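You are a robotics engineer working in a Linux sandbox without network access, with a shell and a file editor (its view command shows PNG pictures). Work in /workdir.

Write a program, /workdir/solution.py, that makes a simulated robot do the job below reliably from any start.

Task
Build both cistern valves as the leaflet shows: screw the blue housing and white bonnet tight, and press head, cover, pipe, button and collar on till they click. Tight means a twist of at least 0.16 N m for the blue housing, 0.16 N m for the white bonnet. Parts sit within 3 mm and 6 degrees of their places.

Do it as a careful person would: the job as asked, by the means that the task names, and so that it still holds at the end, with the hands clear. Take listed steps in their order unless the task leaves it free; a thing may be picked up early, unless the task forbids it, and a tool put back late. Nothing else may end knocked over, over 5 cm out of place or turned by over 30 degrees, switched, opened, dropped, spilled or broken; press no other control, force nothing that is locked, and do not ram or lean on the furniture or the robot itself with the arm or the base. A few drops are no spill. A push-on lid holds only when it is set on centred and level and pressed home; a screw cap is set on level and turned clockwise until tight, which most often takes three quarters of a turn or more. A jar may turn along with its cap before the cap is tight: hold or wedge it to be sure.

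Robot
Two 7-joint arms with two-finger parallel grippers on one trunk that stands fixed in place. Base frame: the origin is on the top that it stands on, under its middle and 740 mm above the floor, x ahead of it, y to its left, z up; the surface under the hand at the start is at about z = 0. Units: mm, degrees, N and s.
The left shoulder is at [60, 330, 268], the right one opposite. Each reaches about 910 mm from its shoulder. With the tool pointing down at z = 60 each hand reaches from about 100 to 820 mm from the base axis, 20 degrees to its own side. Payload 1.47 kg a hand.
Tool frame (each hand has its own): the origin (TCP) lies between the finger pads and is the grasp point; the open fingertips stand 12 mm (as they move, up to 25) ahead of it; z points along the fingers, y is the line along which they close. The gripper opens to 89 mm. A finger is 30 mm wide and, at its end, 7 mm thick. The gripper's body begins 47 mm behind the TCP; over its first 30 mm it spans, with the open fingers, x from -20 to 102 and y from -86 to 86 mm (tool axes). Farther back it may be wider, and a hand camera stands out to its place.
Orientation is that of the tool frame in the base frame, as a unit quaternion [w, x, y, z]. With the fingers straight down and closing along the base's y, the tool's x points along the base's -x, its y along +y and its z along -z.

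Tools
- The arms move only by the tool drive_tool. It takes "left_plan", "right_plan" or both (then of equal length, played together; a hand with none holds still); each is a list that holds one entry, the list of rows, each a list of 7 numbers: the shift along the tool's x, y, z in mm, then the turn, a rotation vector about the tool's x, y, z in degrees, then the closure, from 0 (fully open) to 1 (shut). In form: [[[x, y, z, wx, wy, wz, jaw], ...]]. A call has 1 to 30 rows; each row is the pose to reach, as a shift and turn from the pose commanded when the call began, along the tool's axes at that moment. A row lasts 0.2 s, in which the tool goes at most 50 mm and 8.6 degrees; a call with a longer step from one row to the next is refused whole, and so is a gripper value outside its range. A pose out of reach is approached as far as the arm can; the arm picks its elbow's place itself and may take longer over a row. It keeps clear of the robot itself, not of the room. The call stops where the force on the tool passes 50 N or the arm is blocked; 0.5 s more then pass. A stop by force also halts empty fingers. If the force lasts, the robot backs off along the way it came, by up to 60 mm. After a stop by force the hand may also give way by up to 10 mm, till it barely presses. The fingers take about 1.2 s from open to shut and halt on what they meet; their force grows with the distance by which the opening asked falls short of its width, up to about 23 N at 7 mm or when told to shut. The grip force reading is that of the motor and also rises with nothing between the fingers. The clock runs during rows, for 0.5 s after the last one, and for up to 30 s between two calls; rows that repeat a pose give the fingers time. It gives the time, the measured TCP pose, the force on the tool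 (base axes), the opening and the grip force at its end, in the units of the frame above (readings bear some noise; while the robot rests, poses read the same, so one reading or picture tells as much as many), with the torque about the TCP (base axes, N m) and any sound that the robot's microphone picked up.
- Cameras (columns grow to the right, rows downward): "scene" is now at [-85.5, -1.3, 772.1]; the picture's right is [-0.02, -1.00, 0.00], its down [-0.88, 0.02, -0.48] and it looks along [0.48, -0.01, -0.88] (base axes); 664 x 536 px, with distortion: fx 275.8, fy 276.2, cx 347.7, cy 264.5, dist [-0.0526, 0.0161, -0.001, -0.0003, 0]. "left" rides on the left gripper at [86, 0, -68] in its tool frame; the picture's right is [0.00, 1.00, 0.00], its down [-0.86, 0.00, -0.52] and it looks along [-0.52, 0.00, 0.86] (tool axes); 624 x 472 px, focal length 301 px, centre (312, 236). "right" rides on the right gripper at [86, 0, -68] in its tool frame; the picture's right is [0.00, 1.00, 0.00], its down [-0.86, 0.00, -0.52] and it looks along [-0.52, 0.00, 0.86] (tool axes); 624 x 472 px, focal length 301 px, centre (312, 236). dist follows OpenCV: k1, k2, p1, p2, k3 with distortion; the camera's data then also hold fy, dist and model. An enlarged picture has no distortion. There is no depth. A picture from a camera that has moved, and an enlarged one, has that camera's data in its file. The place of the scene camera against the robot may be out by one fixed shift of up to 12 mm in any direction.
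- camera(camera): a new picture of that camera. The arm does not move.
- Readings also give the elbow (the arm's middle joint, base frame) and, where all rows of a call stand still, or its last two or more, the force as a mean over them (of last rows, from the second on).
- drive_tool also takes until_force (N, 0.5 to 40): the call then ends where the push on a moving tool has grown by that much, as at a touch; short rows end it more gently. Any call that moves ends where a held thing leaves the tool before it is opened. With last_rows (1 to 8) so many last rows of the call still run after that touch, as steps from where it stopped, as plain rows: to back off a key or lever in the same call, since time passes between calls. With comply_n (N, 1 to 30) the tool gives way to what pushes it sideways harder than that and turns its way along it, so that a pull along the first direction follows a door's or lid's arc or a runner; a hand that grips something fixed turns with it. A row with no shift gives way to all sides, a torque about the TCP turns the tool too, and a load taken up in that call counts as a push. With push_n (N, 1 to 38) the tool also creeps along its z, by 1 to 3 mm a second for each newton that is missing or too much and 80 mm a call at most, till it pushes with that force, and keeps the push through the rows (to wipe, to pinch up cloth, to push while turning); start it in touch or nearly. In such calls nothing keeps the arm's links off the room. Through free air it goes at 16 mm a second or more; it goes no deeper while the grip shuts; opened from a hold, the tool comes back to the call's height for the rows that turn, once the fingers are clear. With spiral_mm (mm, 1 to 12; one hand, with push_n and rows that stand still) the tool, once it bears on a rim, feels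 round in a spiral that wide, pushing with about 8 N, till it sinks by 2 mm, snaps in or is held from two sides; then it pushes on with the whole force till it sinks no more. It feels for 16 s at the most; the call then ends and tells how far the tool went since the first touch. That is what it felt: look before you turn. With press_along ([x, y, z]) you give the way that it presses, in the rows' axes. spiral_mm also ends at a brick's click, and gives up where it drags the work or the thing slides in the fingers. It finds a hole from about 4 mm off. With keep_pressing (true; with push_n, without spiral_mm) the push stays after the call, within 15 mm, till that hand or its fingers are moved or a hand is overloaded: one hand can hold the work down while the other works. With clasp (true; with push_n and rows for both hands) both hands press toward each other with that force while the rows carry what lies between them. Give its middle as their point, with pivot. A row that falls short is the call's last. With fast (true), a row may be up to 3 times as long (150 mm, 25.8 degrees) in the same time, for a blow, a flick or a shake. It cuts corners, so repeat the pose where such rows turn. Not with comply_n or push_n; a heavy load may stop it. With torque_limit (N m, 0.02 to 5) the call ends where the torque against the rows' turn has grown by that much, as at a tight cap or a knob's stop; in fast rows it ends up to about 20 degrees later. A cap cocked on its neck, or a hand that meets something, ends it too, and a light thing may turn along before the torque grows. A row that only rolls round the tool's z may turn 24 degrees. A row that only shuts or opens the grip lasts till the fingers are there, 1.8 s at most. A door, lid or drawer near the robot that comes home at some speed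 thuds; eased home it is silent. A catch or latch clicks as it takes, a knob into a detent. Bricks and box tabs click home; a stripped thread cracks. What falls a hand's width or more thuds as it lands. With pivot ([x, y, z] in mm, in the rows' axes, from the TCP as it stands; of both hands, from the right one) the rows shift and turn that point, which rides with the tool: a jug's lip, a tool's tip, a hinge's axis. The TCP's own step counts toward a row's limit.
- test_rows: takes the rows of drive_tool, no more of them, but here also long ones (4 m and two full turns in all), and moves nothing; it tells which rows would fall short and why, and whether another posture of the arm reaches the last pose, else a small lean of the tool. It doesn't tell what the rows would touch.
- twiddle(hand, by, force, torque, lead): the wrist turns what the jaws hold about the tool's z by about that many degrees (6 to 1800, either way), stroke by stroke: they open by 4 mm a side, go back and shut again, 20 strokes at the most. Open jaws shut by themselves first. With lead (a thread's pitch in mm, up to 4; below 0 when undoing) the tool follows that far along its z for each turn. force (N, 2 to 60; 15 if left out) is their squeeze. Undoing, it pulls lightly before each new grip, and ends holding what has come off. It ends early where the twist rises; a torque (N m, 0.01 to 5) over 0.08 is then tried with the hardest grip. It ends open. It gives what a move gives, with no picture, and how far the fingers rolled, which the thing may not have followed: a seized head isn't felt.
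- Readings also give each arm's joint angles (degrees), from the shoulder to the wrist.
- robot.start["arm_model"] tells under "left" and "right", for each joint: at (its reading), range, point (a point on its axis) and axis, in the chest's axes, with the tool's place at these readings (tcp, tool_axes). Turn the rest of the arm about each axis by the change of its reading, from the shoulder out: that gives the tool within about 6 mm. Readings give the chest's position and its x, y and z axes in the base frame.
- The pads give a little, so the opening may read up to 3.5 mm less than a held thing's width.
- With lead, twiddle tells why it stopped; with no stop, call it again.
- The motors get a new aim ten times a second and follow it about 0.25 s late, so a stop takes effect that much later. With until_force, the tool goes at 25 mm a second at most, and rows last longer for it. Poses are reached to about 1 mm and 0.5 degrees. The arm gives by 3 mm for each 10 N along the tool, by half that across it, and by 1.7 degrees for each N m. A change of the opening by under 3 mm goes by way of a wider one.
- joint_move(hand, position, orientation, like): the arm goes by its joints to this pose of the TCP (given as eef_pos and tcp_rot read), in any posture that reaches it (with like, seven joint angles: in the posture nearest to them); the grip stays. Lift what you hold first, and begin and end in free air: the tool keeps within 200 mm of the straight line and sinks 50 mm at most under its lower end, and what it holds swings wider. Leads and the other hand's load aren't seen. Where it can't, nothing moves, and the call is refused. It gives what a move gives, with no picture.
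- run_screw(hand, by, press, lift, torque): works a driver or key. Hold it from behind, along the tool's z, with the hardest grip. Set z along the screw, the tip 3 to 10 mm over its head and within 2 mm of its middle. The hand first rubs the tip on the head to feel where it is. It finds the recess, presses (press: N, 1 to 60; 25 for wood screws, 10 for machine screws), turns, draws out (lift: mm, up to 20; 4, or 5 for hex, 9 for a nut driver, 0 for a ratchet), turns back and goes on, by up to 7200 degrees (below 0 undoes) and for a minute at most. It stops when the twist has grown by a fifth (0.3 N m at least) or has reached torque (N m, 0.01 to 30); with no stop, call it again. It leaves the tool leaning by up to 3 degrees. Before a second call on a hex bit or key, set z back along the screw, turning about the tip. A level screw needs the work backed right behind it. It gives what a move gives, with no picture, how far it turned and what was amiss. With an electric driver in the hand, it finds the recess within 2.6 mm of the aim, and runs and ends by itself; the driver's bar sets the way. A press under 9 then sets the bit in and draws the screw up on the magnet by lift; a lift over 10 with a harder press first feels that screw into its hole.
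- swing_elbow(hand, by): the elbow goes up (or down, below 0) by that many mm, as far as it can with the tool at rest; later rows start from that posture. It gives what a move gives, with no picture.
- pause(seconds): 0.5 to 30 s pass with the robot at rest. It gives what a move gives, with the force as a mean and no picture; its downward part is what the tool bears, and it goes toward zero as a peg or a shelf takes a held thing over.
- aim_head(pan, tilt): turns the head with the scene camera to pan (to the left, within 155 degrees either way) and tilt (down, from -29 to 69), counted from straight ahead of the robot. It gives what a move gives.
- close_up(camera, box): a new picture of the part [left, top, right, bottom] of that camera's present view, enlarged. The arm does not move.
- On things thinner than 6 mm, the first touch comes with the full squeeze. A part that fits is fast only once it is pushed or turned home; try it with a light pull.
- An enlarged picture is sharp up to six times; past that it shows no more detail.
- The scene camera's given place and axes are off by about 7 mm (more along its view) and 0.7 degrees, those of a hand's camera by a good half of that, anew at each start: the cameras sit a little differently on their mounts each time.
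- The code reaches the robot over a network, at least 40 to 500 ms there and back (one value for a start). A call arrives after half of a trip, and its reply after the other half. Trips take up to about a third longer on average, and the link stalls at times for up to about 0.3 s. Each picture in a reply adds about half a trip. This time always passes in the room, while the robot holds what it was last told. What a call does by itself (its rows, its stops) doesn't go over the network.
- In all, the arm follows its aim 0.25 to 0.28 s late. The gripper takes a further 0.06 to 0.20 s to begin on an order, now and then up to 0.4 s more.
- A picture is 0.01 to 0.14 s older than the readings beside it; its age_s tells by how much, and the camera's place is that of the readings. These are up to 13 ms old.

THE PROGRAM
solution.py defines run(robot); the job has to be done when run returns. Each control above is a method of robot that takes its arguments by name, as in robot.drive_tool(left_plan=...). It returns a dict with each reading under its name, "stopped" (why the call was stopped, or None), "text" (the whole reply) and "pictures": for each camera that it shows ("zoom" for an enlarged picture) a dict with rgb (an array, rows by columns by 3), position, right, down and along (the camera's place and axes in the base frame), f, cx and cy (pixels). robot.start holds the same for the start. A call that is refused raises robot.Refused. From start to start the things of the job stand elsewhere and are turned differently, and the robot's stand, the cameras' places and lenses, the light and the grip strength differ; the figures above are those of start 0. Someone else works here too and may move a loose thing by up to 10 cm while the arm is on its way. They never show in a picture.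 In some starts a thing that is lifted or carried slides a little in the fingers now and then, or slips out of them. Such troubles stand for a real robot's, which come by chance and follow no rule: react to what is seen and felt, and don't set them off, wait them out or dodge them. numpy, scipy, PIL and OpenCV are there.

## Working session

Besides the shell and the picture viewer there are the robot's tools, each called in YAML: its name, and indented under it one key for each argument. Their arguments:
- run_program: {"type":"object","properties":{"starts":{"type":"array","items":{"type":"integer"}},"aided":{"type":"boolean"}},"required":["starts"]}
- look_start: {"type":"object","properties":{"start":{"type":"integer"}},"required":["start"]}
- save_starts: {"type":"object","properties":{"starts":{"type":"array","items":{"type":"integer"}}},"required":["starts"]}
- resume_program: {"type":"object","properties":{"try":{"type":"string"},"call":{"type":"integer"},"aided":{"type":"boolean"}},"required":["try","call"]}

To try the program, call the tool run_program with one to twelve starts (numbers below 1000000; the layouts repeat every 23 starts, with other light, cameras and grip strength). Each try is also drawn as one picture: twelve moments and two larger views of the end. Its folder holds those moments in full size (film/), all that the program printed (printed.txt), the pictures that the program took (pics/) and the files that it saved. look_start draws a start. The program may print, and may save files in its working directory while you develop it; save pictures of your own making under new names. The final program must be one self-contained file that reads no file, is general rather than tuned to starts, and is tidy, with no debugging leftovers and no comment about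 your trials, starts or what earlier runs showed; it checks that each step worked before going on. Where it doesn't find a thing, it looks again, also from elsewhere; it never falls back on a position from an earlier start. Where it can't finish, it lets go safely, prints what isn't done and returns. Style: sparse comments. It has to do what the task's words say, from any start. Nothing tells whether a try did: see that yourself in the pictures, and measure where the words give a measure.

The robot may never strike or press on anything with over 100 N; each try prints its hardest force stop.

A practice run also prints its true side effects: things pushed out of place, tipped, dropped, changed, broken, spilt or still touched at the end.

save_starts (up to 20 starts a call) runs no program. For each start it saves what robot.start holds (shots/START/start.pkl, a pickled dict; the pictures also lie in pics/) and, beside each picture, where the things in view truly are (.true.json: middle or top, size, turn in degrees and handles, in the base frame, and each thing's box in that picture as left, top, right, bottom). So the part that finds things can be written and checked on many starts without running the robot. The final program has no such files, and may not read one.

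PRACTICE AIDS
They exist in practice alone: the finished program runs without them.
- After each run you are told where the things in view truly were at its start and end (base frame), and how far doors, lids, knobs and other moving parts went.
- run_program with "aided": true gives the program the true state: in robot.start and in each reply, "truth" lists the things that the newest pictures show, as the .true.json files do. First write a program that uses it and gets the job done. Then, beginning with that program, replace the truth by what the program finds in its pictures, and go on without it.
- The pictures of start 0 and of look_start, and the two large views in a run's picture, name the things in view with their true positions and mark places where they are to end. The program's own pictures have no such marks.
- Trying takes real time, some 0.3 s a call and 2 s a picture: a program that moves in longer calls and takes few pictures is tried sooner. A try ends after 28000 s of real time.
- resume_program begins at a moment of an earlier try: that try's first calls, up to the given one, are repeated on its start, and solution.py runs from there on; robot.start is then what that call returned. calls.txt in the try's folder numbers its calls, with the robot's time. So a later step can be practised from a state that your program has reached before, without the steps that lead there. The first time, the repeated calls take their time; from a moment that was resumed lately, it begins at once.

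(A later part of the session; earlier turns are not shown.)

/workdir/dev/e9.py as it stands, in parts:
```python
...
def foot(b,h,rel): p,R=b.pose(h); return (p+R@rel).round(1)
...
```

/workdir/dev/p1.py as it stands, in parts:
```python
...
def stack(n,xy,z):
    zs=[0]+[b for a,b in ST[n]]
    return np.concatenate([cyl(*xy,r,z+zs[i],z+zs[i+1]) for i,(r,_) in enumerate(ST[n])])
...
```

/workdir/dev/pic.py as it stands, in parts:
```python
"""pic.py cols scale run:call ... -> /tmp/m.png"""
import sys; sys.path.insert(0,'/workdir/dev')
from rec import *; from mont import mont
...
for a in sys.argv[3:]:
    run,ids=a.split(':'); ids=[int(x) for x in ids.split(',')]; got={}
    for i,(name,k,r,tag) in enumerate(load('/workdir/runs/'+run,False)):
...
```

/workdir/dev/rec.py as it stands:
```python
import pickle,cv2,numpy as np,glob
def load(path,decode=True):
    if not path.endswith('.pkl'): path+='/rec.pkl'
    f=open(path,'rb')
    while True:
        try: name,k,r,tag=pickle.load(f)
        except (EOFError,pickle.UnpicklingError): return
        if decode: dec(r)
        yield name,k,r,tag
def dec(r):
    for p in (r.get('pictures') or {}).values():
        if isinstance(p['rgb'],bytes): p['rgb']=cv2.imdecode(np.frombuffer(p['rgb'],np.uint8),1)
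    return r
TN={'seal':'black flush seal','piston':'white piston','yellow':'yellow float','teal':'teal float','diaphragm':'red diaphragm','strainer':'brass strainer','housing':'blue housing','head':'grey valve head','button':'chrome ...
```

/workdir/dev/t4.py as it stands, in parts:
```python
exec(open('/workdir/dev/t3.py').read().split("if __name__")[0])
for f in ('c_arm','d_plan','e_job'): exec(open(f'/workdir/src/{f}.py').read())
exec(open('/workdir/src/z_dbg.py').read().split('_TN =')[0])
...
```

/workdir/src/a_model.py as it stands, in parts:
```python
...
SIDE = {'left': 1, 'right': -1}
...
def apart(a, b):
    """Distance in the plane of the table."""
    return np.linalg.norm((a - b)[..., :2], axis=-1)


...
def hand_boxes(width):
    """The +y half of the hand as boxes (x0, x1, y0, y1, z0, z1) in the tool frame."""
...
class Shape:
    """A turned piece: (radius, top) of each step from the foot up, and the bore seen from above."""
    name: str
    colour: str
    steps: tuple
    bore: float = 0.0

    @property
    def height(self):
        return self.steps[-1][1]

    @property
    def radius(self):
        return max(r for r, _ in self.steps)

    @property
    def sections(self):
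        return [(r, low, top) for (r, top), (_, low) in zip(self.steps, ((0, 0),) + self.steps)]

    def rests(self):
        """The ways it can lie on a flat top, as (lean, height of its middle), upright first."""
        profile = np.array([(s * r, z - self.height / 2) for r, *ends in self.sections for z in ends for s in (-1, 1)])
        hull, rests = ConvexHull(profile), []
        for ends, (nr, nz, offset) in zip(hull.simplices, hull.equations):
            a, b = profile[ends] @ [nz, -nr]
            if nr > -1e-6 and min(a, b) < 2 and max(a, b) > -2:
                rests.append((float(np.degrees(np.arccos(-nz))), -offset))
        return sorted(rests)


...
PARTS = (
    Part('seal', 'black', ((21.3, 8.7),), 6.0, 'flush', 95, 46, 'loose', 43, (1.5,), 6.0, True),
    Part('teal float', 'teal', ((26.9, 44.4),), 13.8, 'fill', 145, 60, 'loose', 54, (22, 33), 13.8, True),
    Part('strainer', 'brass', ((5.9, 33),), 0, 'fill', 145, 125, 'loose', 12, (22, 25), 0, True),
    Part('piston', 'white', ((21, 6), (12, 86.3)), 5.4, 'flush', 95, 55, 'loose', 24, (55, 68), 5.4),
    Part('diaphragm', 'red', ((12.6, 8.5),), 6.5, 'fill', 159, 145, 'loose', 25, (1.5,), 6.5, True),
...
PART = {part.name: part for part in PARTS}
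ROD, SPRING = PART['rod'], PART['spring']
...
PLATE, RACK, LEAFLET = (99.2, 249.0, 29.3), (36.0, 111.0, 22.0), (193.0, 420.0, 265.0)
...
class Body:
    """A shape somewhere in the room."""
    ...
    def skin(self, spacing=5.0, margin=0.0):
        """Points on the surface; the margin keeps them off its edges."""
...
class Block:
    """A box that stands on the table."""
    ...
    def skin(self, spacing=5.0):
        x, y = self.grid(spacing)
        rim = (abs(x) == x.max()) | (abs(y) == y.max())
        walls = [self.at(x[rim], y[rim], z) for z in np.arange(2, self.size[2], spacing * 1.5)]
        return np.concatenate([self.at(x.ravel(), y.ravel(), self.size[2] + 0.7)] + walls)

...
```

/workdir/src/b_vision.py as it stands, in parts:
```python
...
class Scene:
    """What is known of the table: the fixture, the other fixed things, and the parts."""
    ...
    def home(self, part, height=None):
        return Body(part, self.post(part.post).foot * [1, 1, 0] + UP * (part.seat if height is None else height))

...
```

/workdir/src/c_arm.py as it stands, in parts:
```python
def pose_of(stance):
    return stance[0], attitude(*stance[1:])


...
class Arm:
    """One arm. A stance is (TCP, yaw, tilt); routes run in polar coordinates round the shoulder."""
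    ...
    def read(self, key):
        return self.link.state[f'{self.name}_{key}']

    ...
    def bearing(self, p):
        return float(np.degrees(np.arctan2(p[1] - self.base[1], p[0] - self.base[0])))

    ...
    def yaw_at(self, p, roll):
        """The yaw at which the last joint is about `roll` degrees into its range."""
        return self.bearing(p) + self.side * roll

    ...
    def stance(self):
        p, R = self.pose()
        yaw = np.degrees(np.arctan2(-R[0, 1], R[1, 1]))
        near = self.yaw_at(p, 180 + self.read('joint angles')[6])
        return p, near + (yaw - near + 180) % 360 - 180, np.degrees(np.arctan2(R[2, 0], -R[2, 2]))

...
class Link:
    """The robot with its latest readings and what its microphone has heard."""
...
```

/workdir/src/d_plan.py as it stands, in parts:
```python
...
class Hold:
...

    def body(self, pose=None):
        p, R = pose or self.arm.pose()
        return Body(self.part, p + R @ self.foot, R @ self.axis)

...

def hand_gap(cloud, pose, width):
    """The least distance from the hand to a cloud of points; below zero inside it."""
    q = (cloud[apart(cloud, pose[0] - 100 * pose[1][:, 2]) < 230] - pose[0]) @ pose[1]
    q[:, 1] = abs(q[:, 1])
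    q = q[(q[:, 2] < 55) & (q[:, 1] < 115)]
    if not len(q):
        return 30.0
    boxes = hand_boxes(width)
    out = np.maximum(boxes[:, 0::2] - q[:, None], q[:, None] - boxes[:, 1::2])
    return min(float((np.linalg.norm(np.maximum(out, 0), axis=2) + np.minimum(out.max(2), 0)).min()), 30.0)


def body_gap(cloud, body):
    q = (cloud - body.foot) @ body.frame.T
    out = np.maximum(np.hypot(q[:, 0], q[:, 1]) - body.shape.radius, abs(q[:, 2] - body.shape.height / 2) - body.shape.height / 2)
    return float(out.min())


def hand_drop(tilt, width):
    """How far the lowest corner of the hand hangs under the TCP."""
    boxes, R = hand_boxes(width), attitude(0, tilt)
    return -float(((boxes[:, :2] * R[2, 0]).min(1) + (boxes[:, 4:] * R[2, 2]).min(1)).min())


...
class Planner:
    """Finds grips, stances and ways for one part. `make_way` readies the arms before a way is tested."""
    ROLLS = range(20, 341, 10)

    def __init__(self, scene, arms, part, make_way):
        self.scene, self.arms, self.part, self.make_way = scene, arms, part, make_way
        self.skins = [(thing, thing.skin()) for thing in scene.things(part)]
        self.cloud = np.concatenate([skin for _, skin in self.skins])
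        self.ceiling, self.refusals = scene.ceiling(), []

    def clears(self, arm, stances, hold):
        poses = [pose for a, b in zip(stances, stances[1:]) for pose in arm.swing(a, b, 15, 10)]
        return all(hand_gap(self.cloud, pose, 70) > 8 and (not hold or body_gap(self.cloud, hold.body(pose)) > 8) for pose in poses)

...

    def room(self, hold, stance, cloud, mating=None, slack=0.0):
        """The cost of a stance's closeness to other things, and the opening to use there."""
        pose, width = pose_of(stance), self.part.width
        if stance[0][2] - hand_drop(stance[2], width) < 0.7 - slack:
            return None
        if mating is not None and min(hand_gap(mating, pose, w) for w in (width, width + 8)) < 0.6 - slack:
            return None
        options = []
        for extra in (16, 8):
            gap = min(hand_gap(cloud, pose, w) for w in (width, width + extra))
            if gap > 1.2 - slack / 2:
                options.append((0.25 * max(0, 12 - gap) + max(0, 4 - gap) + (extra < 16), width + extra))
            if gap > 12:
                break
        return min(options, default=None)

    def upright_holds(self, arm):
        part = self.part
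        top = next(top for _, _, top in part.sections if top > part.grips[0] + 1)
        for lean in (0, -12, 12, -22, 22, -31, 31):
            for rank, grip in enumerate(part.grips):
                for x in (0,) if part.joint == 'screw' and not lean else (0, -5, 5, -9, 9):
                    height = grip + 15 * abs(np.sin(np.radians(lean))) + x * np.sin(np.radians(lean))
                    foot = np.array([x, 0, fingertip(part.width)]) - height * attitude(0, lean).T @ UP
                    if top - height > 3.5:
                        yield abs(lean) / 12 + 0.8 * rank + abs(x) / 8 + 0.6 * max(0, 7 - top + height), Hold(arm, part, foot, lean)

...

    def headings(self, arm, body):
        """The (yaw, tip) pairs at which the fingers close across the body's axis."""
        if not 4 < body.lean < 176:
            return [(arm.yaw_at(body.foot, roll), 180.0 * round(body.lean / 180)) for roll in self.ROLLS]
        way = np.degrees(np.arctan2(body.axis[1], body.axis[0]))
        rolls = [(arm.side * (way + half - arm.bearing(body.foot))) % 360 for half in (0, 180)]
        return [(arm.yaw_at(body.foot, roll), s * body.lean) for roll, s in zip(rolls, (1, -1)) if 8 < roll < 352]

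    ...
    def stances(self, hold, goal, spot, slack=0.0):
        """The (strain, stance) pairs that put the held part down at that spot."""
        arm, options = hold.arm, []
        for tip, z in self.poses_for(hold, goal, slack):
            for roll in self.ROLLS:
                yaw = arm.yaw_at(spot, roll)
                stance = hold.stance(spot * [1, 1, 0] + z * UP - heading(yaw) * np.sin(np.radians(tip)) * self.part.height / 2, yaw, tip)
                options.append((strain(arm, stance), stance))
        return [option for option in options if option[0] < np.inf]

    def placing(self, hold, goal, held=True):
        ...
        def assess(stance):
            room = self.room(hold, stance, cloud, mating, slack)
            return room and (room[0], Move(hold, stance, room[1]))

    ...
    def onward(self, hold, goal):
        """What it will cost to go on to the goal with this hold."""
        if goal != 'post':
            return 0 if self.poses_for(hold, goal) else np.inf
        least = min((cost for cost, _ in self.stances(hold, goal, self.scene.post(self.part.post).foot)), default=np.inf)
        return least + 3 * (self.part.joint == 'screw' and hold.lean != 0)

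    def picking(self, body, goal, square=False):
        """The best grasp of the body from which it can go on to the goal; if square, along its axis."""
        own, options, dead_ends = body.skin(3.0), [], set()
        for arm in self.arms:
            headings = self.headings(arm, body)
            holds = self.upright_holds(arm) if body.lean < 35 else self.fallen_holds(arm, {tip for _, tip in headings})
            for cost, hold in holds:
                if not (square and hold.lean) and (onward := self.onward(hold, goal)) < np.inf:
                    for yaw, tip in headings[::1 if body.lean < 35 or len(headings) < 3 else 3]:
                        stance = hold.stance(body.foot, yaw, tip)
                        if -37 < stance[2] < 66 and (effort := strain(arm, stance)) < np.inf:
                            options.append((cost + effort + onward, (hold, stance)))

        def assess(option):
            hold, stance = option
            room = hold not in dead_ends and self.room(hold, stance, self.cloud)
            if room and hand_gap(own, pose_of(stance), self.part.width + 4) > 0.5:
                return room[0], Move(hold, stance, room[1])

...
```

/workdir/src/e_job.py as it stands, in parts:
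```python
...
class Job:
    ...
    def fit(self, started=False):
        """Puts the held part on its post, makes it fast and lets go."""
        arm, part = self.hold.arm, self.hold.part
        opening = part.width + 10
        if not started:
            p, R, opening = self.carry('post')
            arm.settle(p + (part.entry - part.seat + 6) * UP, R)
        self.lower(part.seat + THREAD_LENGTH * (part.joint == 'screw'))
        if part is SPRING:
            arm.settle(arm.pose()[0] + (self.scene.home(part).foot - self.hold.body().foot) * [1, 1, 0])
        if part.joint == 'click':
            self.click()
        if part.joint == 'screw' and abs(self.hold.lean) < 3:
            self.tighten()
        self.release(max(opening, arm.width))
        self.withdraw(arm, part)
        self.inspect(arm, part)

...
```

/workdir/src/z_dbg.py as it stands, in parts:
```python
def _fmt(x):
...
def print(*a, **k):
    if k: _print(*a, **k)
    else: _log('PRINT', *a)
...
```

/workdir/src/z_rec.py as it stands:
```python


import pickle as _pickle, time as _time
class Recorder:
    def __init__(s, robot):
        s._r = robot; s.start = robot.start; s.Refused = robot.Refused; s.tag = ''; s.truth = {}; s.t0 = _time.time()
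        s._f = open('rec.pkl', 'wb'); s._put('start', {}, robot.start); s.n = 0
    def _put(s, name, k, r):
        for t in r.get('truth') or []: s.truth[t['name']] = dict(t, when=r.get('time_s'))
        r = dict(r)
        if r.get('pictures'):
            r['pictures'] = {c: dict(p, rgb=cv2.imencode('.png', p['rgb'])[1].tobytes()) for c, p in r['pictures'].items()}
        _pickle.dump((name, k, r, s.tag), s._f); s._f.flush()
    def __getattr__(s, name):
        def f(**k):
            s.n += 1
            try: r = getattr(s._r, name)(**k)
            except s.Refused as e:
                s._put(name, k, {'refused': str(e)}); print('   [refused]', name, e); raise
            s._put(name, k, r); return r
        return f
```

View /tmp/m.png

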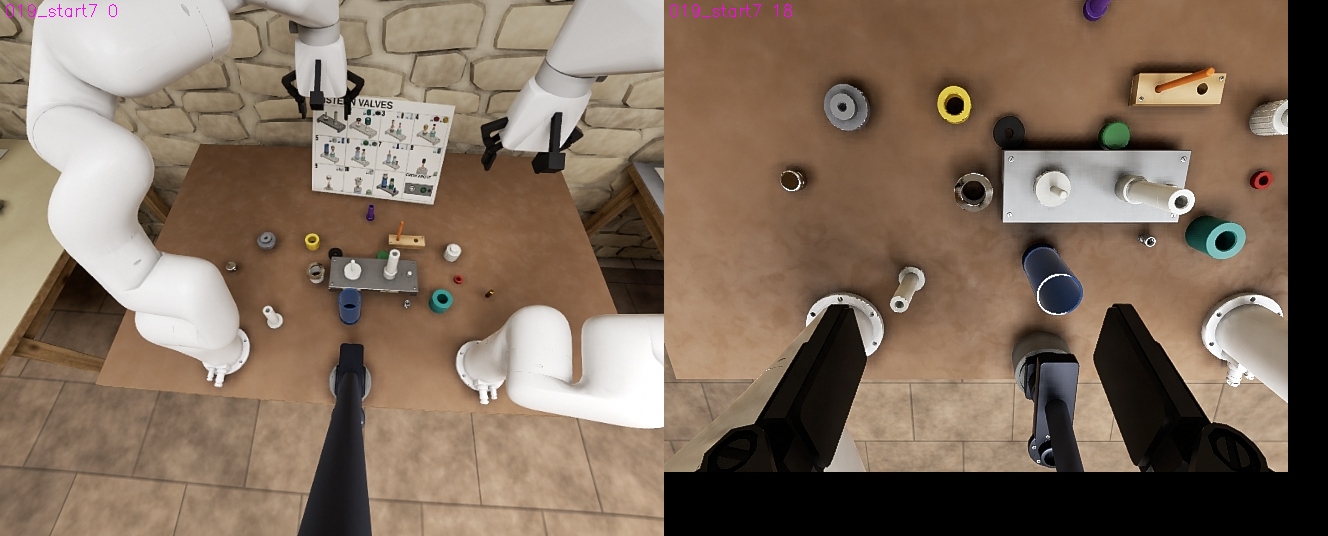

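```bash
cd /workdir; cat > dev/ed.py <<'E'
def sub(p,pairs):
    p='/workdir/src/'+p+'.py'; s=open(p).read()
    for a,b in pairs:
        assert a in s,(p,a[:70])
        s=s.replace(a,b)
    open(p,'w').write(s)
def between(p,a,b,new):
    p='/workdir/src/'+p+'.py'; s=open(p).read(); i=s.index(a); j=s.index(b,i) if b else len(s)
    open(p,'w').write(s[:i]+new+s[j:])
E
python3 - <<'E'
import sys; sys.path.insert(0,'/workdir/dev')
from ed import *
between('d_plan',"def hand_gap","def body_gap",'''def hand_gaps(cloud, pose, widths, enough=13.0):
    """For each opening, the least distance from the hand to a cloud of points; below zero inside it."""
    x, y, z = pose[1].T @ (cloud - pose[0]).T
    y = abs(y)
    near = (z < 26 + enough) & (y < 87 + enough) & (abs(x - 26) < 85 + enough)
    q = np.stack([x[near], y[near], z[near]])
    for width in widths:
        gap = enough
        for box in hand_boxes(width):
            out = np.maximum(box[0::2, None] - q, q - box[1::2, None])
            out = out[:, out.max(0) < gap]
            gap = (np.linalg.norm(np.maximum(out, 0), axis=0) + np.minimum(out.max(0), 0)).min(initial=gap)
        yield float(gap)


''')
between('d_plan',"    def room(","    def upright_holds",'''    def room(self, stance, cloud, mating=None, slack=0.0):
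        """The cost of a stance's closeness to other things, and the opening to use there."""
        pose, width = pose_of(stance), self.part.width
        if stance[0][2] - hand_drop(stance[2], width) < 0.7 - slack:
            return None
        gaps = []
        for gap in hand_gaps(cloud, pose, (width, width + 8, width + 16)):
            if gap < 1.2 - slack / 2:
                break
            gaps.append(min(gaps + [gap]))
        if len(gaps) < 2 or mating is not None and min(hand_gaps(mating, pose, (width, width + 8), 2.0)) < 0.6 - slack:
            return None
        return min((0.25 * max(0, 12 - gap) + max(0, 4 - gap) + (extra < 16), width + extra) for extra, gap in zip((8, 16), gaps[1:]))

''')
sub('d_plan',[
("hand_gap(self.cloud, pose, 70) > 8","min(hand_gaps(self.cloud, pose, (18, 70))) > 8"),
("self.room(hold, stance, cloud, mating, slack)","self.room(stance, cloud, mating, slack)"),
("self.room(hold, stance, self.cloud)","self.room(stance, cloud)"),
("hand_gap(own, pose_of(stance), self.part.width + 4) > 0.5","min(hand_gaps(own, pose_of(stance), [self.part.width + 4], 2.0)) > 0.5"),
("        own, options, dead_ends = body.skin(3.0), [], set()\n","        own, cloud, options, dead_ends = body.skin(3.0), self.cloud[apart(self.cloud, body.middle) < 340], [], set()\n"),
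("(0, -5, 5, -9, 9):","(0, -5, 5, -9, 9, -12, 12):"),
("yield abs(lean) / 12 + 0.8 * rank + abs(x) / 8 +","yield abs(lean) / 12 + 0.8 * rank + abs(x) / 8 + max(0, abs(x) - 9) / 2 +"),
("for x in (0,) if part.joint == 'screw' and not lean else","for x in"),
("not (square and hold.lean)","(hold.square or not square)"),
("self.part.joint == 'screw' and hold.lean != 0","self.part.joint == 'screw' and not hold.square"),
("    def body(self, pose=None):",'''    @property
    def square(self):
        """Whether the part's axis is the tool's."""
        return abs(self.lean) < 3 and abs((self.foot + self.axis * self.part.grips[0])[0]) < 2.5

    def body(self, pose=None):'''),
("""            return [(arm.yaw_at(body.foot, roll), 180.0 * round(body.lean / 180)) for roll in self.ROLLS]""",
"""            return [(yaw, 180.0 * round(body.lean / 180)) for yaw in self.yaws(arm, body.foot)]"""),
("""            for roll in self.ROLLS:
                yaw = arm.yaw_at(spot, roll)
""","""            for yaw in self.yaws(arm, spot):
"""),
("    def headings(self, arm, body):",'''    def yaws(self, arm, spot):
        """Yaws within the wrist's range, in steps that include those square with the plate."""
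        offset = arm.side * (self.scene.plate.yaw - arm.bearing(spot)) % 10
        return [arm.yaw_at(spot, roll + offset) for roll in range(15 if False else 10, 341, 10)]

    def headings(self, arm, body):'''.replace("15 if False else 10","10")),
("    ROLLS = range(20, 341, 10)\n",""),
])
sub('e_job',[("abs(self.hold.lean) < 3","self.hold.square")])
E
cat > dev/t6.py <<'E'
import sys,pickle,time
sys.path.insert(0,'/workdir/dev')
from rec import load,TN
for f in ('a_model','b_vision','c_arm','d_plan','e_job'): exec(open(f'/workdir/src/{f}.py').read())
exec(open('/workdir/src/z_dbg.py').read().split('_TN =')[0])
class Fake:
    Refused=KeyError
    def __init__(s,start): s.start=start
    def test_rows(s,**k): return {'text':'every row is in reach'}
link=Link(Fake(next(load('/workdir/runs/014_start3'))[2])); arms=[Arm(link,n) for n in SIDE]
T=pickle.load(open('/workdir/dev/truth.pkl','rb'))
def scene_of(s):
    t=T[s]; rod=t['orange push rod']['centre']; sc=Scene([a.base for a in arms])
    sc.plate=Block(PLATE,(rod[0]-125,rod[1]+72),0); sc.rack=Block(RACK,(rod[0],rod[1]+28),0); sc.fixed.append(sc.rack)
    for p in PARTS:
        v=t.get(TN[p.name.split()[0]])
        if v: sc.parts[p]=Body(p,v['centre'][:2]+[6.0*(p is ROD)])
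    return sc
if __name__=='__main__':
  for s in map(int,sys.argv[1:]):
    sc=scene_of(s)
    for p in PARTS:
        if p in sc.parts:
            t=time.time(); pl=Planner(sc,arms,p,lambda a:0); m=pl.picking(sc.parts[p],'post'); t=time.time()-t
            g=m and min(hand_gaps(pl.cloud,pose_of(m.stance),(p.width,m.opening)))
            if not m or g<4 or t>6 or abs(m.hold.lean)>25: print(s,p.name,_fmt(m),g and round(g,1),round(t,1),flush=True)
        sc.parts[p]=sc.home(p)
E
(python3 dev/t6.py 0 1 2 3 4 5 6 7 8 9 > /tmp/a.txt 2>&1 & python3 dev/t6.py 10 11 12 13 14 15 16 17 18 19 > /tmp/b.txt 2>&1; wait); cat /tmp/a.txt /tmp/b.txt | cut -c1-160
```

```text
7 cover <move <hold left [-9.0, 0.0, 27.3] 0.0> ([371.5, -81.1, 27.3] 160.00 0.00) open 54 c2> 1.9 4.0
9 strainer <move <hold left [-12.0, 0.0, 47.1] 0.0> ([269.0, 7.0, 47.1] 90.00 0.00) open 28 c2> 3.5 3.7
9 spring <move <hold left [-2.9, 0.0, 38.3] 31.0> ([186.0, 306.0, 34.3] 80.00 31.00) open 32 c4> 4.0 2.1
11 teal float <move <hold right [15.3, 0.0, 47.7] -31.0> ([183.2, -385.0, 48.7] -170.00 -31.00) open 70 c4> 13.0 1.5
12 diaphragm None None 1.4
13 yellow float <move <hold left [11.2, 0.0, 42.4] -31.0> ([181.2, 381.0, 42.1] 180.00 -31.00) open 59 c4> 13.0 1.2
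13 spring <move <hold left [6.6, 0.0, 36.1] -31.0> ([175.3, 268.2, 34.3] 100.00 -31.00) open 32 c4> 13.0 1.2
14 bonnet <move <hold right [9.1, 0.0, 39.1] -31.0> ([108.2, -218.4, 38.2] -110.00 -31.00) open 58 c4> 13.0 1.2
15 piston <move <hold left [32.3, 0.0, 78.9] -31.0> ([212.9, 367.7, 84.3] 140.00 -31.00) open 40 c4> 13.0 1.2
17 yellow float <move <hold left [11.2, 0.0, 42.4] -31.0> ([191.5, 352.8, 42.1] 160.00 -31.00) open 59 c4> 13.0 0.8
19 bonnet <move <hold right [9.1, 0.0, 39.1] -31.0> ([121.0, -213.7, 38.2] -90.00 -31.00) open 58 c4> 13.0 1.2
```

```bash
cd /workdir; cat > /tmp/q.py <<'E'
exec(open('/workdir/dev/t6.py').read().split('if __name__')[0])
print(T[12]['red diaphragm'])
sc=scene_of(7)
for p in PARTS[:8]: sc.parts[p]=sc.home(p)
p=PART['cover']; b=sc.parts[p]; pl=Planner(sc,arms,p,lambda a:0); res=[]
for _,h in pl.upright_holds(arms[0]):
  for yaw in (160,170,180,190,200,0,10,-10,20,-20):
    st=h.stance(b.foot,yaw); g={getattr(getattr(t,'shape',0),'name',type(t).__name__+str(getattr(t,'size',[0])[0])):round(min(hand_gaps(s,pose_of(st),(38,46))),1) for t,s in pl.skins}
    res.append((min(g.values()),yaw,h.lean,h.foot.round(1).tolist(),{k:v for k,v in g.items() if v<8}))
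for r in sorted(res,key=lambda r:-r[0])[:6]: print(r)
print(sorted({(l,) for _,_,l,_,_ in res}))
E
python3 /tmp/q.py
```

```text
{'name': 'red diaphragm', 'centre': [440.0, 49.0, 5.0], 'size': [25.0, 25.0, 9.0], 'yaw': -178.0, 'tilt': 0, 'foot_top_z': [0.0, 9.0], 'box': [388, 152, 406, 169]}
(3.6, 160, 0, [-12.0, 0.0, 32.3], {'Block99.2': 5.3, 'Block36.0': 3.6, 'teal float': 6.9, 'bonnet': 5.1})
(2.7, 200, 0, [-12.0, 0.0, 32.3], {'Block99.2': 5.4, 'Block36.0': 3.4, 'teal float': 6.9, 'bonnet': 2.7, 'rod': 3.0})
(2.6, 160, 0, [-9.0, 0.0, 32.3], {'Block99.2': 2.6, 'Block36.0': 6.2, 'teal float': 6.9, 'bonnet': 4.7})
(1.9, 160, 0, [-9.0, 0.0, 27.3], {'Block99.2': 2.6, 'Block36.0': 6.2, 'teal float': 1.9, 'bonnet': 4.7})
(1.9, 160, 0, [-12.0, 0.0, 27.3], {'Block99.2': 5.3, 'Block36.0': 3.6, 'teal float': 1.9, 'bonnet': 5.1})
(1.9, 200, 0, [-12.0, 0.0, 27.3], {'Block99.2': 5.4, 'Block36.0': 3.4, 'teal float': 1.9, 'bonnet': 2.7, 'rod': 3.0})
[(-31,), (-22,), (-12,), (0,), (12,), (22,), (31,)]
```

```bash
cd /workdir; ls; ls src dev; wc -l src/*.py; cat mk.sh
```

```text
dev
mk.sh
pics
runs
shots
solution.py
src
start0
dev:
awk.pkl
ba.pkl
ba.py
base0.py
calls.py
cases.py
col.py
e1.py
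e2.py
e3.py
e4.py
e5.py
e6.py
e7.py
e8.py
e9.py
ed.py
fx.py
fx2.py
geo.py
gr.py
lg.sh
mont.py
p1.py
pic.py
rec.py
sum.sh
t1.py
t2.py
t3.py
t4.py
t5.py
t6.py
tr.py
track_018.pkl
truth.pkl

src:
a_model.py
b_vision.py
c_arm.py
d_plan.py
e_job.py
x_probe.py
x_pull.py
x_survey.py
z_dbg.py
z_rec.py
  257 src/a_model.py
  471 src/b_vision.py
  181 src/c_arm.py
  285 src/d_plan.py
  368 src/e_job.py
   16 src/x_probe.py
    6 src/x_pull.py
   30 src/x_survey.py
   63 src/z_dbg.py
   21 src/z_rec.py
 1698 total
#!/bin/sh
cd /workdir/src
if [ "$1" = final ]; then cat a_model.py b_vision.py c_arm.py d_plan.py e_job.py > ../solution.py
else cat a_model.py b_vision.py c_arm.py d_plan.py e_job.py z_rec.py z_dbg.py $2 > ../solution.py; fi
cd .. && python3 -c "import solution" && wc -l solution.py
```

```bash
cd /workdir; cat src/a_model.py
```

```text
"""Builds the fill valve and the flush valve on their fixture, in the leaflet's order."""
import heapq
import re
from dataclasses import dataclass, replace

import cv2
import numpy as np
from scipy.spatial import ConvexHull
from scipy.spatial.transform import Rotation

UP = np.array([0.0, 0.0, 1.0])
SIDE = {'left': 1, 'right': -1}
STROKE, WRIST = 89.0, 247.0
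NO_CYLINDERS = np.zeros((0, 8))


class Setback(Exception):
    """A step did not work out; the job looks again and retries."""


def unit(v):
    return v / (np.linalg.norm(v, axis=-1, keepdims=True) + 1e-12)


def heading(deg):
    return np.array([np.cos(np.radians(deg)), np.sin(np.radians(deg)), 0.0])


def angle(a, b):
    return float(np.degrees(np.arccos(np.clip(a @ b, -1, 1))))


def wrap(deg):
    return (deg + 180) % 360 - 180


def apart(a, b):
    """Distance in the plane of the table."""
    return np.linalg.norm((a - b)[..., :2], axis=-1)


def turn(vector):
    return Rotation.from_rotvec(vector, degrees=True).as_matrix()


def attitude(yaw, tilt=0.0):
    """Tool axes. Yaw is the way the hand camera faces; a positive tilt raises the camera."""
    return turn(UP * yaw) @ np.diag([-1.0, 1.0, -1.0]) @ turn([0, tilt, 0])


def fingertip(width):
    """How far the fingertips stand ahead of the TCP."""
    return np.sqrt(55 ** 2 - (width / 2 - 9) ** 2) - 29.8


def hand_boxes(width):
    """The +y half of the hand as boxes (x0, x1, y0, y1, z0, z1) in the tool frame."""
    t, a = fingertip(width), width / 2
    return np.array([
        (-15, 15, a, a + 7, t - 40, t), (-9, 9, a, a + 14, t - 42, t - 9),
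        (-15, 15, a, a + 21, t - 60, t - 40), (-12, 12, a, a + 34, t - 80, t - 52),
        (-9, 9, a, min(a + 52, 87), t - 100, t - 61), (-22, 31, 0, 54, -80, -46),
        (-37, 38, 0, 54, -160, -80), (-58, -30, 0, 16, -121, -79), (73, 111, 0, 14, -101, -64),
        (35, 90, 0, 6, -128, -86), (-48, 48, 0, 48, -330, -150)], float)


@dataclass(frozen=True, eq=False)
class Shape:
    """A turned piece: (radius, top) of each step from the foot up, and the bore seen from above."""
    name: str
    colour: str
    steps: tuple
    bore: float = 0.0

    @property
    def height(self):
        return self.steps[-1][1]

    @property
    def radius(self):
        return max(r for r, _ in self.steps)

    @property
    def sections(self):
        return [(r, low, top) for (r, top), (_, low) in zip(self.steps, ((0, 0),) + self.steps)]

    def rests(self):
        """The ways it can lie on a flat top, as (lean, height of its middle), upright first."""
        profile = np.array([(s * r, z - self.height / 2) for r, *ends in self.sections for z in ends for s in (-1, 1)])
        hull, rests = ConvexHull(profile), []
        for ends, (nr, nz, offset) in zip(hull.simplices, hull.equations):
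            a, b = profile[ends] @ [nz, -nr]
            if nr > -1e-6 and min(a, b) < 2 and max(a, b) > -2:
                rests.append((float(np.degrees(np.arccos(-nz))), -offset))
        return sorted(rests)


@dataclass(frozen=True, eq=False)
class Part(Shape):
    """Heights: entry is the top of what the part goes over, seat is where its foot ends up,
    and grips are the fingertips' heights over its foot, the best first."""
    post: str = ''
    entry: float = 0.0
    seat: float = 0.0
    joint: str = 'loose'
    width: float = 0.0
    grips: tuple = ()
    socket: float = 0.0
    reversible: bool = False


PARTS = (
    Part('seal', 'black', ((21.3, 8.7),), 6.0, 'flush', 95, 46, 'loose', 43, (1.5,), 6.0, True),
    Part('teal float', 'teal', ((26.9, 44.4),), 13.8, 'fill', 145, 60, 'loose', 54, (22, 33), 13.8, True),
    Part('strainer', 'brass', ((5.9, 33),), 0, 'fill', 145, 125, 'loose', 12, (22, 25), 0, True),
    Part('piston', 'white', ((21, 6), (12, 86.3)), 5.4, 'flush', 95, 55, 'loose', 24, (55, 68), 5.4),
    Part('diaphragm', 'red', ((12.6, 8.5),), 6.5, 'fill', 159, 145, 'loose', 25, (1.5,), 6.5, True),
    Part('yellow float', 'yellow', ((21.5, 29.3),), 12.7, 'flush', 142, 61, 'loose', 43, (14, 20), 12.7, True),
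    Part('bonnet', 'white', ((21.1, 35.4), (12, 44.8)), 0, 'fill', 159, 133, 'screw', 42, (10, 22), 13.5),
    Part('housing', 'blue', ((28.5, 19.5), (27.8, 117.3)), 24.5, 'flush', 142, 30, 'screw', 56, (87, 97), 23.5),
    Part('cover', 'green', ((18.9, 16.8),), 0, 'fill', 179, 169, 'click', 38, (3, 8), 12.5),
    Part('head', 'grey', ((24.1, 8.8), (28.4, 19.6), (16, 29.4)), 4.6, 'flush', 148, 140, 'click', 57, (10,), 4.6),
    Part('pipe', 'purple', ((13.5, 11.7), (9, 59.6)), 5.8, 'nipple', 46, 30, 'click', 18, (35, 45), 5.8),
    Part('rod', 'orange', ((3.9, 105.5),), 0, 'flush', 170, 96, 'loose', 8, (84,), 0, True),
    Part('spring', 'steel', ((7.7, 21.1),), 0, 'flush', 202, 170, 'loose', 16, (5, 10), 0, True),
    Part('button', 'chrome', ((14.7, 16.8),), 0, 'flush', 202, 193, 'click', 30, (2.5, 7), 4.5),
    Part('collar', 'chrome', ((21, 33.3), (25.9, 41.2)), 16.5, 'flush', 210, 160, 'click', 52, (24, 33), 16.5),
)
PART = {part.name: part for part in PARTS}
ROD, SPRING = PART['rod'], PART['spring']

# Each post with its offset along the plate.
POSTS = {
    'flush': (Shape('flush post', 'white', ((23, 16.3), (4.9, 64.5))), 60.0),
    'fill': (Shape('fill post', 'white', ((17.9, 28.5), (13, 114.4)), 6.45), -45.0),
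    'nipple': (Shape('nipple', 'white', ((5.45, 14.7),)), -100.0),
}
PLATE, RACK, LEAFLET = (99.2, 249.0, 29.3), (36.0, 111.0, 22.0), (193.0, 420.0, 265.0)
PLATE_TOP, ROD_FOOT = 30.0, 6.0
ARM_BASE = Shape('arm base', 'white', ((64, 14), (47, 260)))
POLE = Shape('pole', 'black', ((52, 45), (36, 480)))


def ring(radius, z, count):
    a = np.arange(count) * 2 * np.pi / count
    return np.stack([radius * np.cos(a), radius * np.sin(a), np.full(count, float(z))], 1)


class Body:
    """A shape somewhere in the room."""

    def __init__(self, shape, foot, axis=UP):
        self.shape, self.foot, self.axis = shape, np.array(foot, float), unit(np.array(axis, float))
        side = unit(np.cross(self.axis, [0, 1, 0] if abs(self.axis[1]) < 0.9 else [1, 0, 0]))
        self.frame = np.stack([side, np.cross(self.axis, side), self.axis])

    @property
    def middle(self):
        return self.foot + self.axis * self.shape.height / 2

    @property
    def lean(self):
        return angle(self.axis, UP)

    @classmethod
    def about(cls, shape, middle, axis):
        return cls(shape, middle - axis * shape.height / 2, axis)

    def moved(self, shift, spin=(0, 0, 0)):
        return Body.about(self.shape, self.middle + shift, turn(spin) @ self.axis)

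    def cylinders(self):
        return np.array([[*self.foot + low * self.axis, *self.axis, r, top - low] for r, low, top in self.shape.sections])

    def skin(self, spacing=5.0, margin=0.0):
        """Points on the surface; the margin keeps them off its edges."""
        rings, sections = [], self.shape.sections
        radii = [self.shape.socket if isinstance(self.shape, Part) else 0] + [s[0] for s in sections] + [self.shape.bore]
        spread = lambda a, b: np.linspace(a + margin, b - margin, int((b - a) / spacing) + 2) if b - a > 2 * margin else [(a + b) / 2]
        for r, low, top in sections:
            rings += [(r, z) for z in spread(low, top)]
        for z, a, b in zip([0] + [s[2] for s in sections], radii, radii[1:]):
            rings += [(r, z) for r in spread(min(a, b), max(a, b))]
        return self.foot + np.concatenate([ring(r, z, max(6, int(6.3 * r / spacing))) for r, z in rings]) @ self.frame

    def outline(self, eye):
        """Points and tangents of the edges that show from the eye."""
        shape, sections = self.shape, self.shape.sections
        o = self.frame @ (eye - self.foot)
        radii = [0] + [s[0] for s in sections] + [0]
        rims = [(r, low) for (r, low, _), under in zip(sections, radii) if r > under]
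        rims += [(r, top) for (r, _, top), above in zip(sections, radii[2:]) if r > above]
        rims += [(r, z) for r, z in ((shape.bore, shape.height), (getattr(shape, 'socket', 0), 0)) if r]
        points = [ring(r, z, int(np.clip(2.5 * r, 16, 48))) for r, z in rims]
        tangents = [unit(np.cross(UP, p)) for p in points]
        for r, low, top in sections:
            if np.hypot(o[0], o[1]) > r:
                count = max(2, int((top - low) / 3))
                z = low + (top - low) * (np.arange(count) + 0.5) / count
                for side in (-1, 1):
                    a = np.degrees(np.arctan2(o[1], o[0]) + side * np.arccos(r / np.hypot(o[0], o[1])))
                    points.append(r * heading(a) + z[:, None] * UP)
                    tangents.append(np.tile(UP, (count, 1)))
        return self.foot + np.concatenate(points) @ self.frame, np.concatenate(tangents) @ self.frame


class Block:
    """A box that stands on the table."""

    def __init__(self, size, centre, yaw):
        self.size, self.yaw = np.array(size), yaw
        self.middle = np.array([centre[0], centre[1], size[2] / 2])
        self.R = turn(UP * yaw)

    def at(self, x, y, z):
        return self.middle * [1, 1, 0] + np.stack(np.broadcast_arrays(x, y, z), -1) @ self.R.T

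    def covers(self, point):
        return bool((abs((point - self.middle) @ self.R) < self.size / 2)[:2].all())

    def moved(self, shift, spin=(0, 0, 0)):
        return Block(self.size, self.middle + shift, self.yaw + spin[2])

    def cylinders(self):
        return NO_CYLINDERS

    def grid(self, spacing):
        return np.meshgrid(*[np.linspace(-s / 2, s / 2, int(s / spacing) + 2) for s in self.size[:2]])

    def skin(self, spacing=5.0):
        x, y = self.grid(spacing)
        rim = (abs(x) == x.max()) | (abs(y) == y.max())
        walls = [self.at(x[rim], y[rim], z) for z in np.arange(2, self.size[2], spacing * 1.5)]
        return np.concatenate([self.at(x.ravel(), y.ravel(), self.size[2] + 0.7)] + walls)

    def outline(self, eye):
        a, b, top = self.size / [2, 2, 1]
        u, v = np.linspace(-0.92, 0.92, 16), np.linspace(-0.96, 0.96, 32)
        sides = [self.at(a * u, s * b, top) for s in (-1, 1)] + [self.at(s * a, b * v, top) for s in (-1, 1)]
        return np.concatenate(sides), np.repeat(self.R.T[:2], [32, 64], 0)


class Leaflet:
    """The card that leans back from its front edge."""

    def __init__(self, edge, yaw):
        self.R = turn(UP * yaw)
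        self.edge = edge

    def cylinders(self):
        return NO_CYLINDERS

    def skin(self, spacing=10.0):
        depth, width, height = LEAFLET
        u, y = (a.ravel() for a in np.meshgrid(np.linspace(0, 1, int(height / spacing)), np.linspace(-0.51, 0.51, int(width / spacing))))
        faces = [np.stack([x, y * width, u * height], 1) for x in (0.88 * depth * u - 4, depth + 0 * u)]
        return self.edge + np.concatenate(faces) @ self.R.T
```

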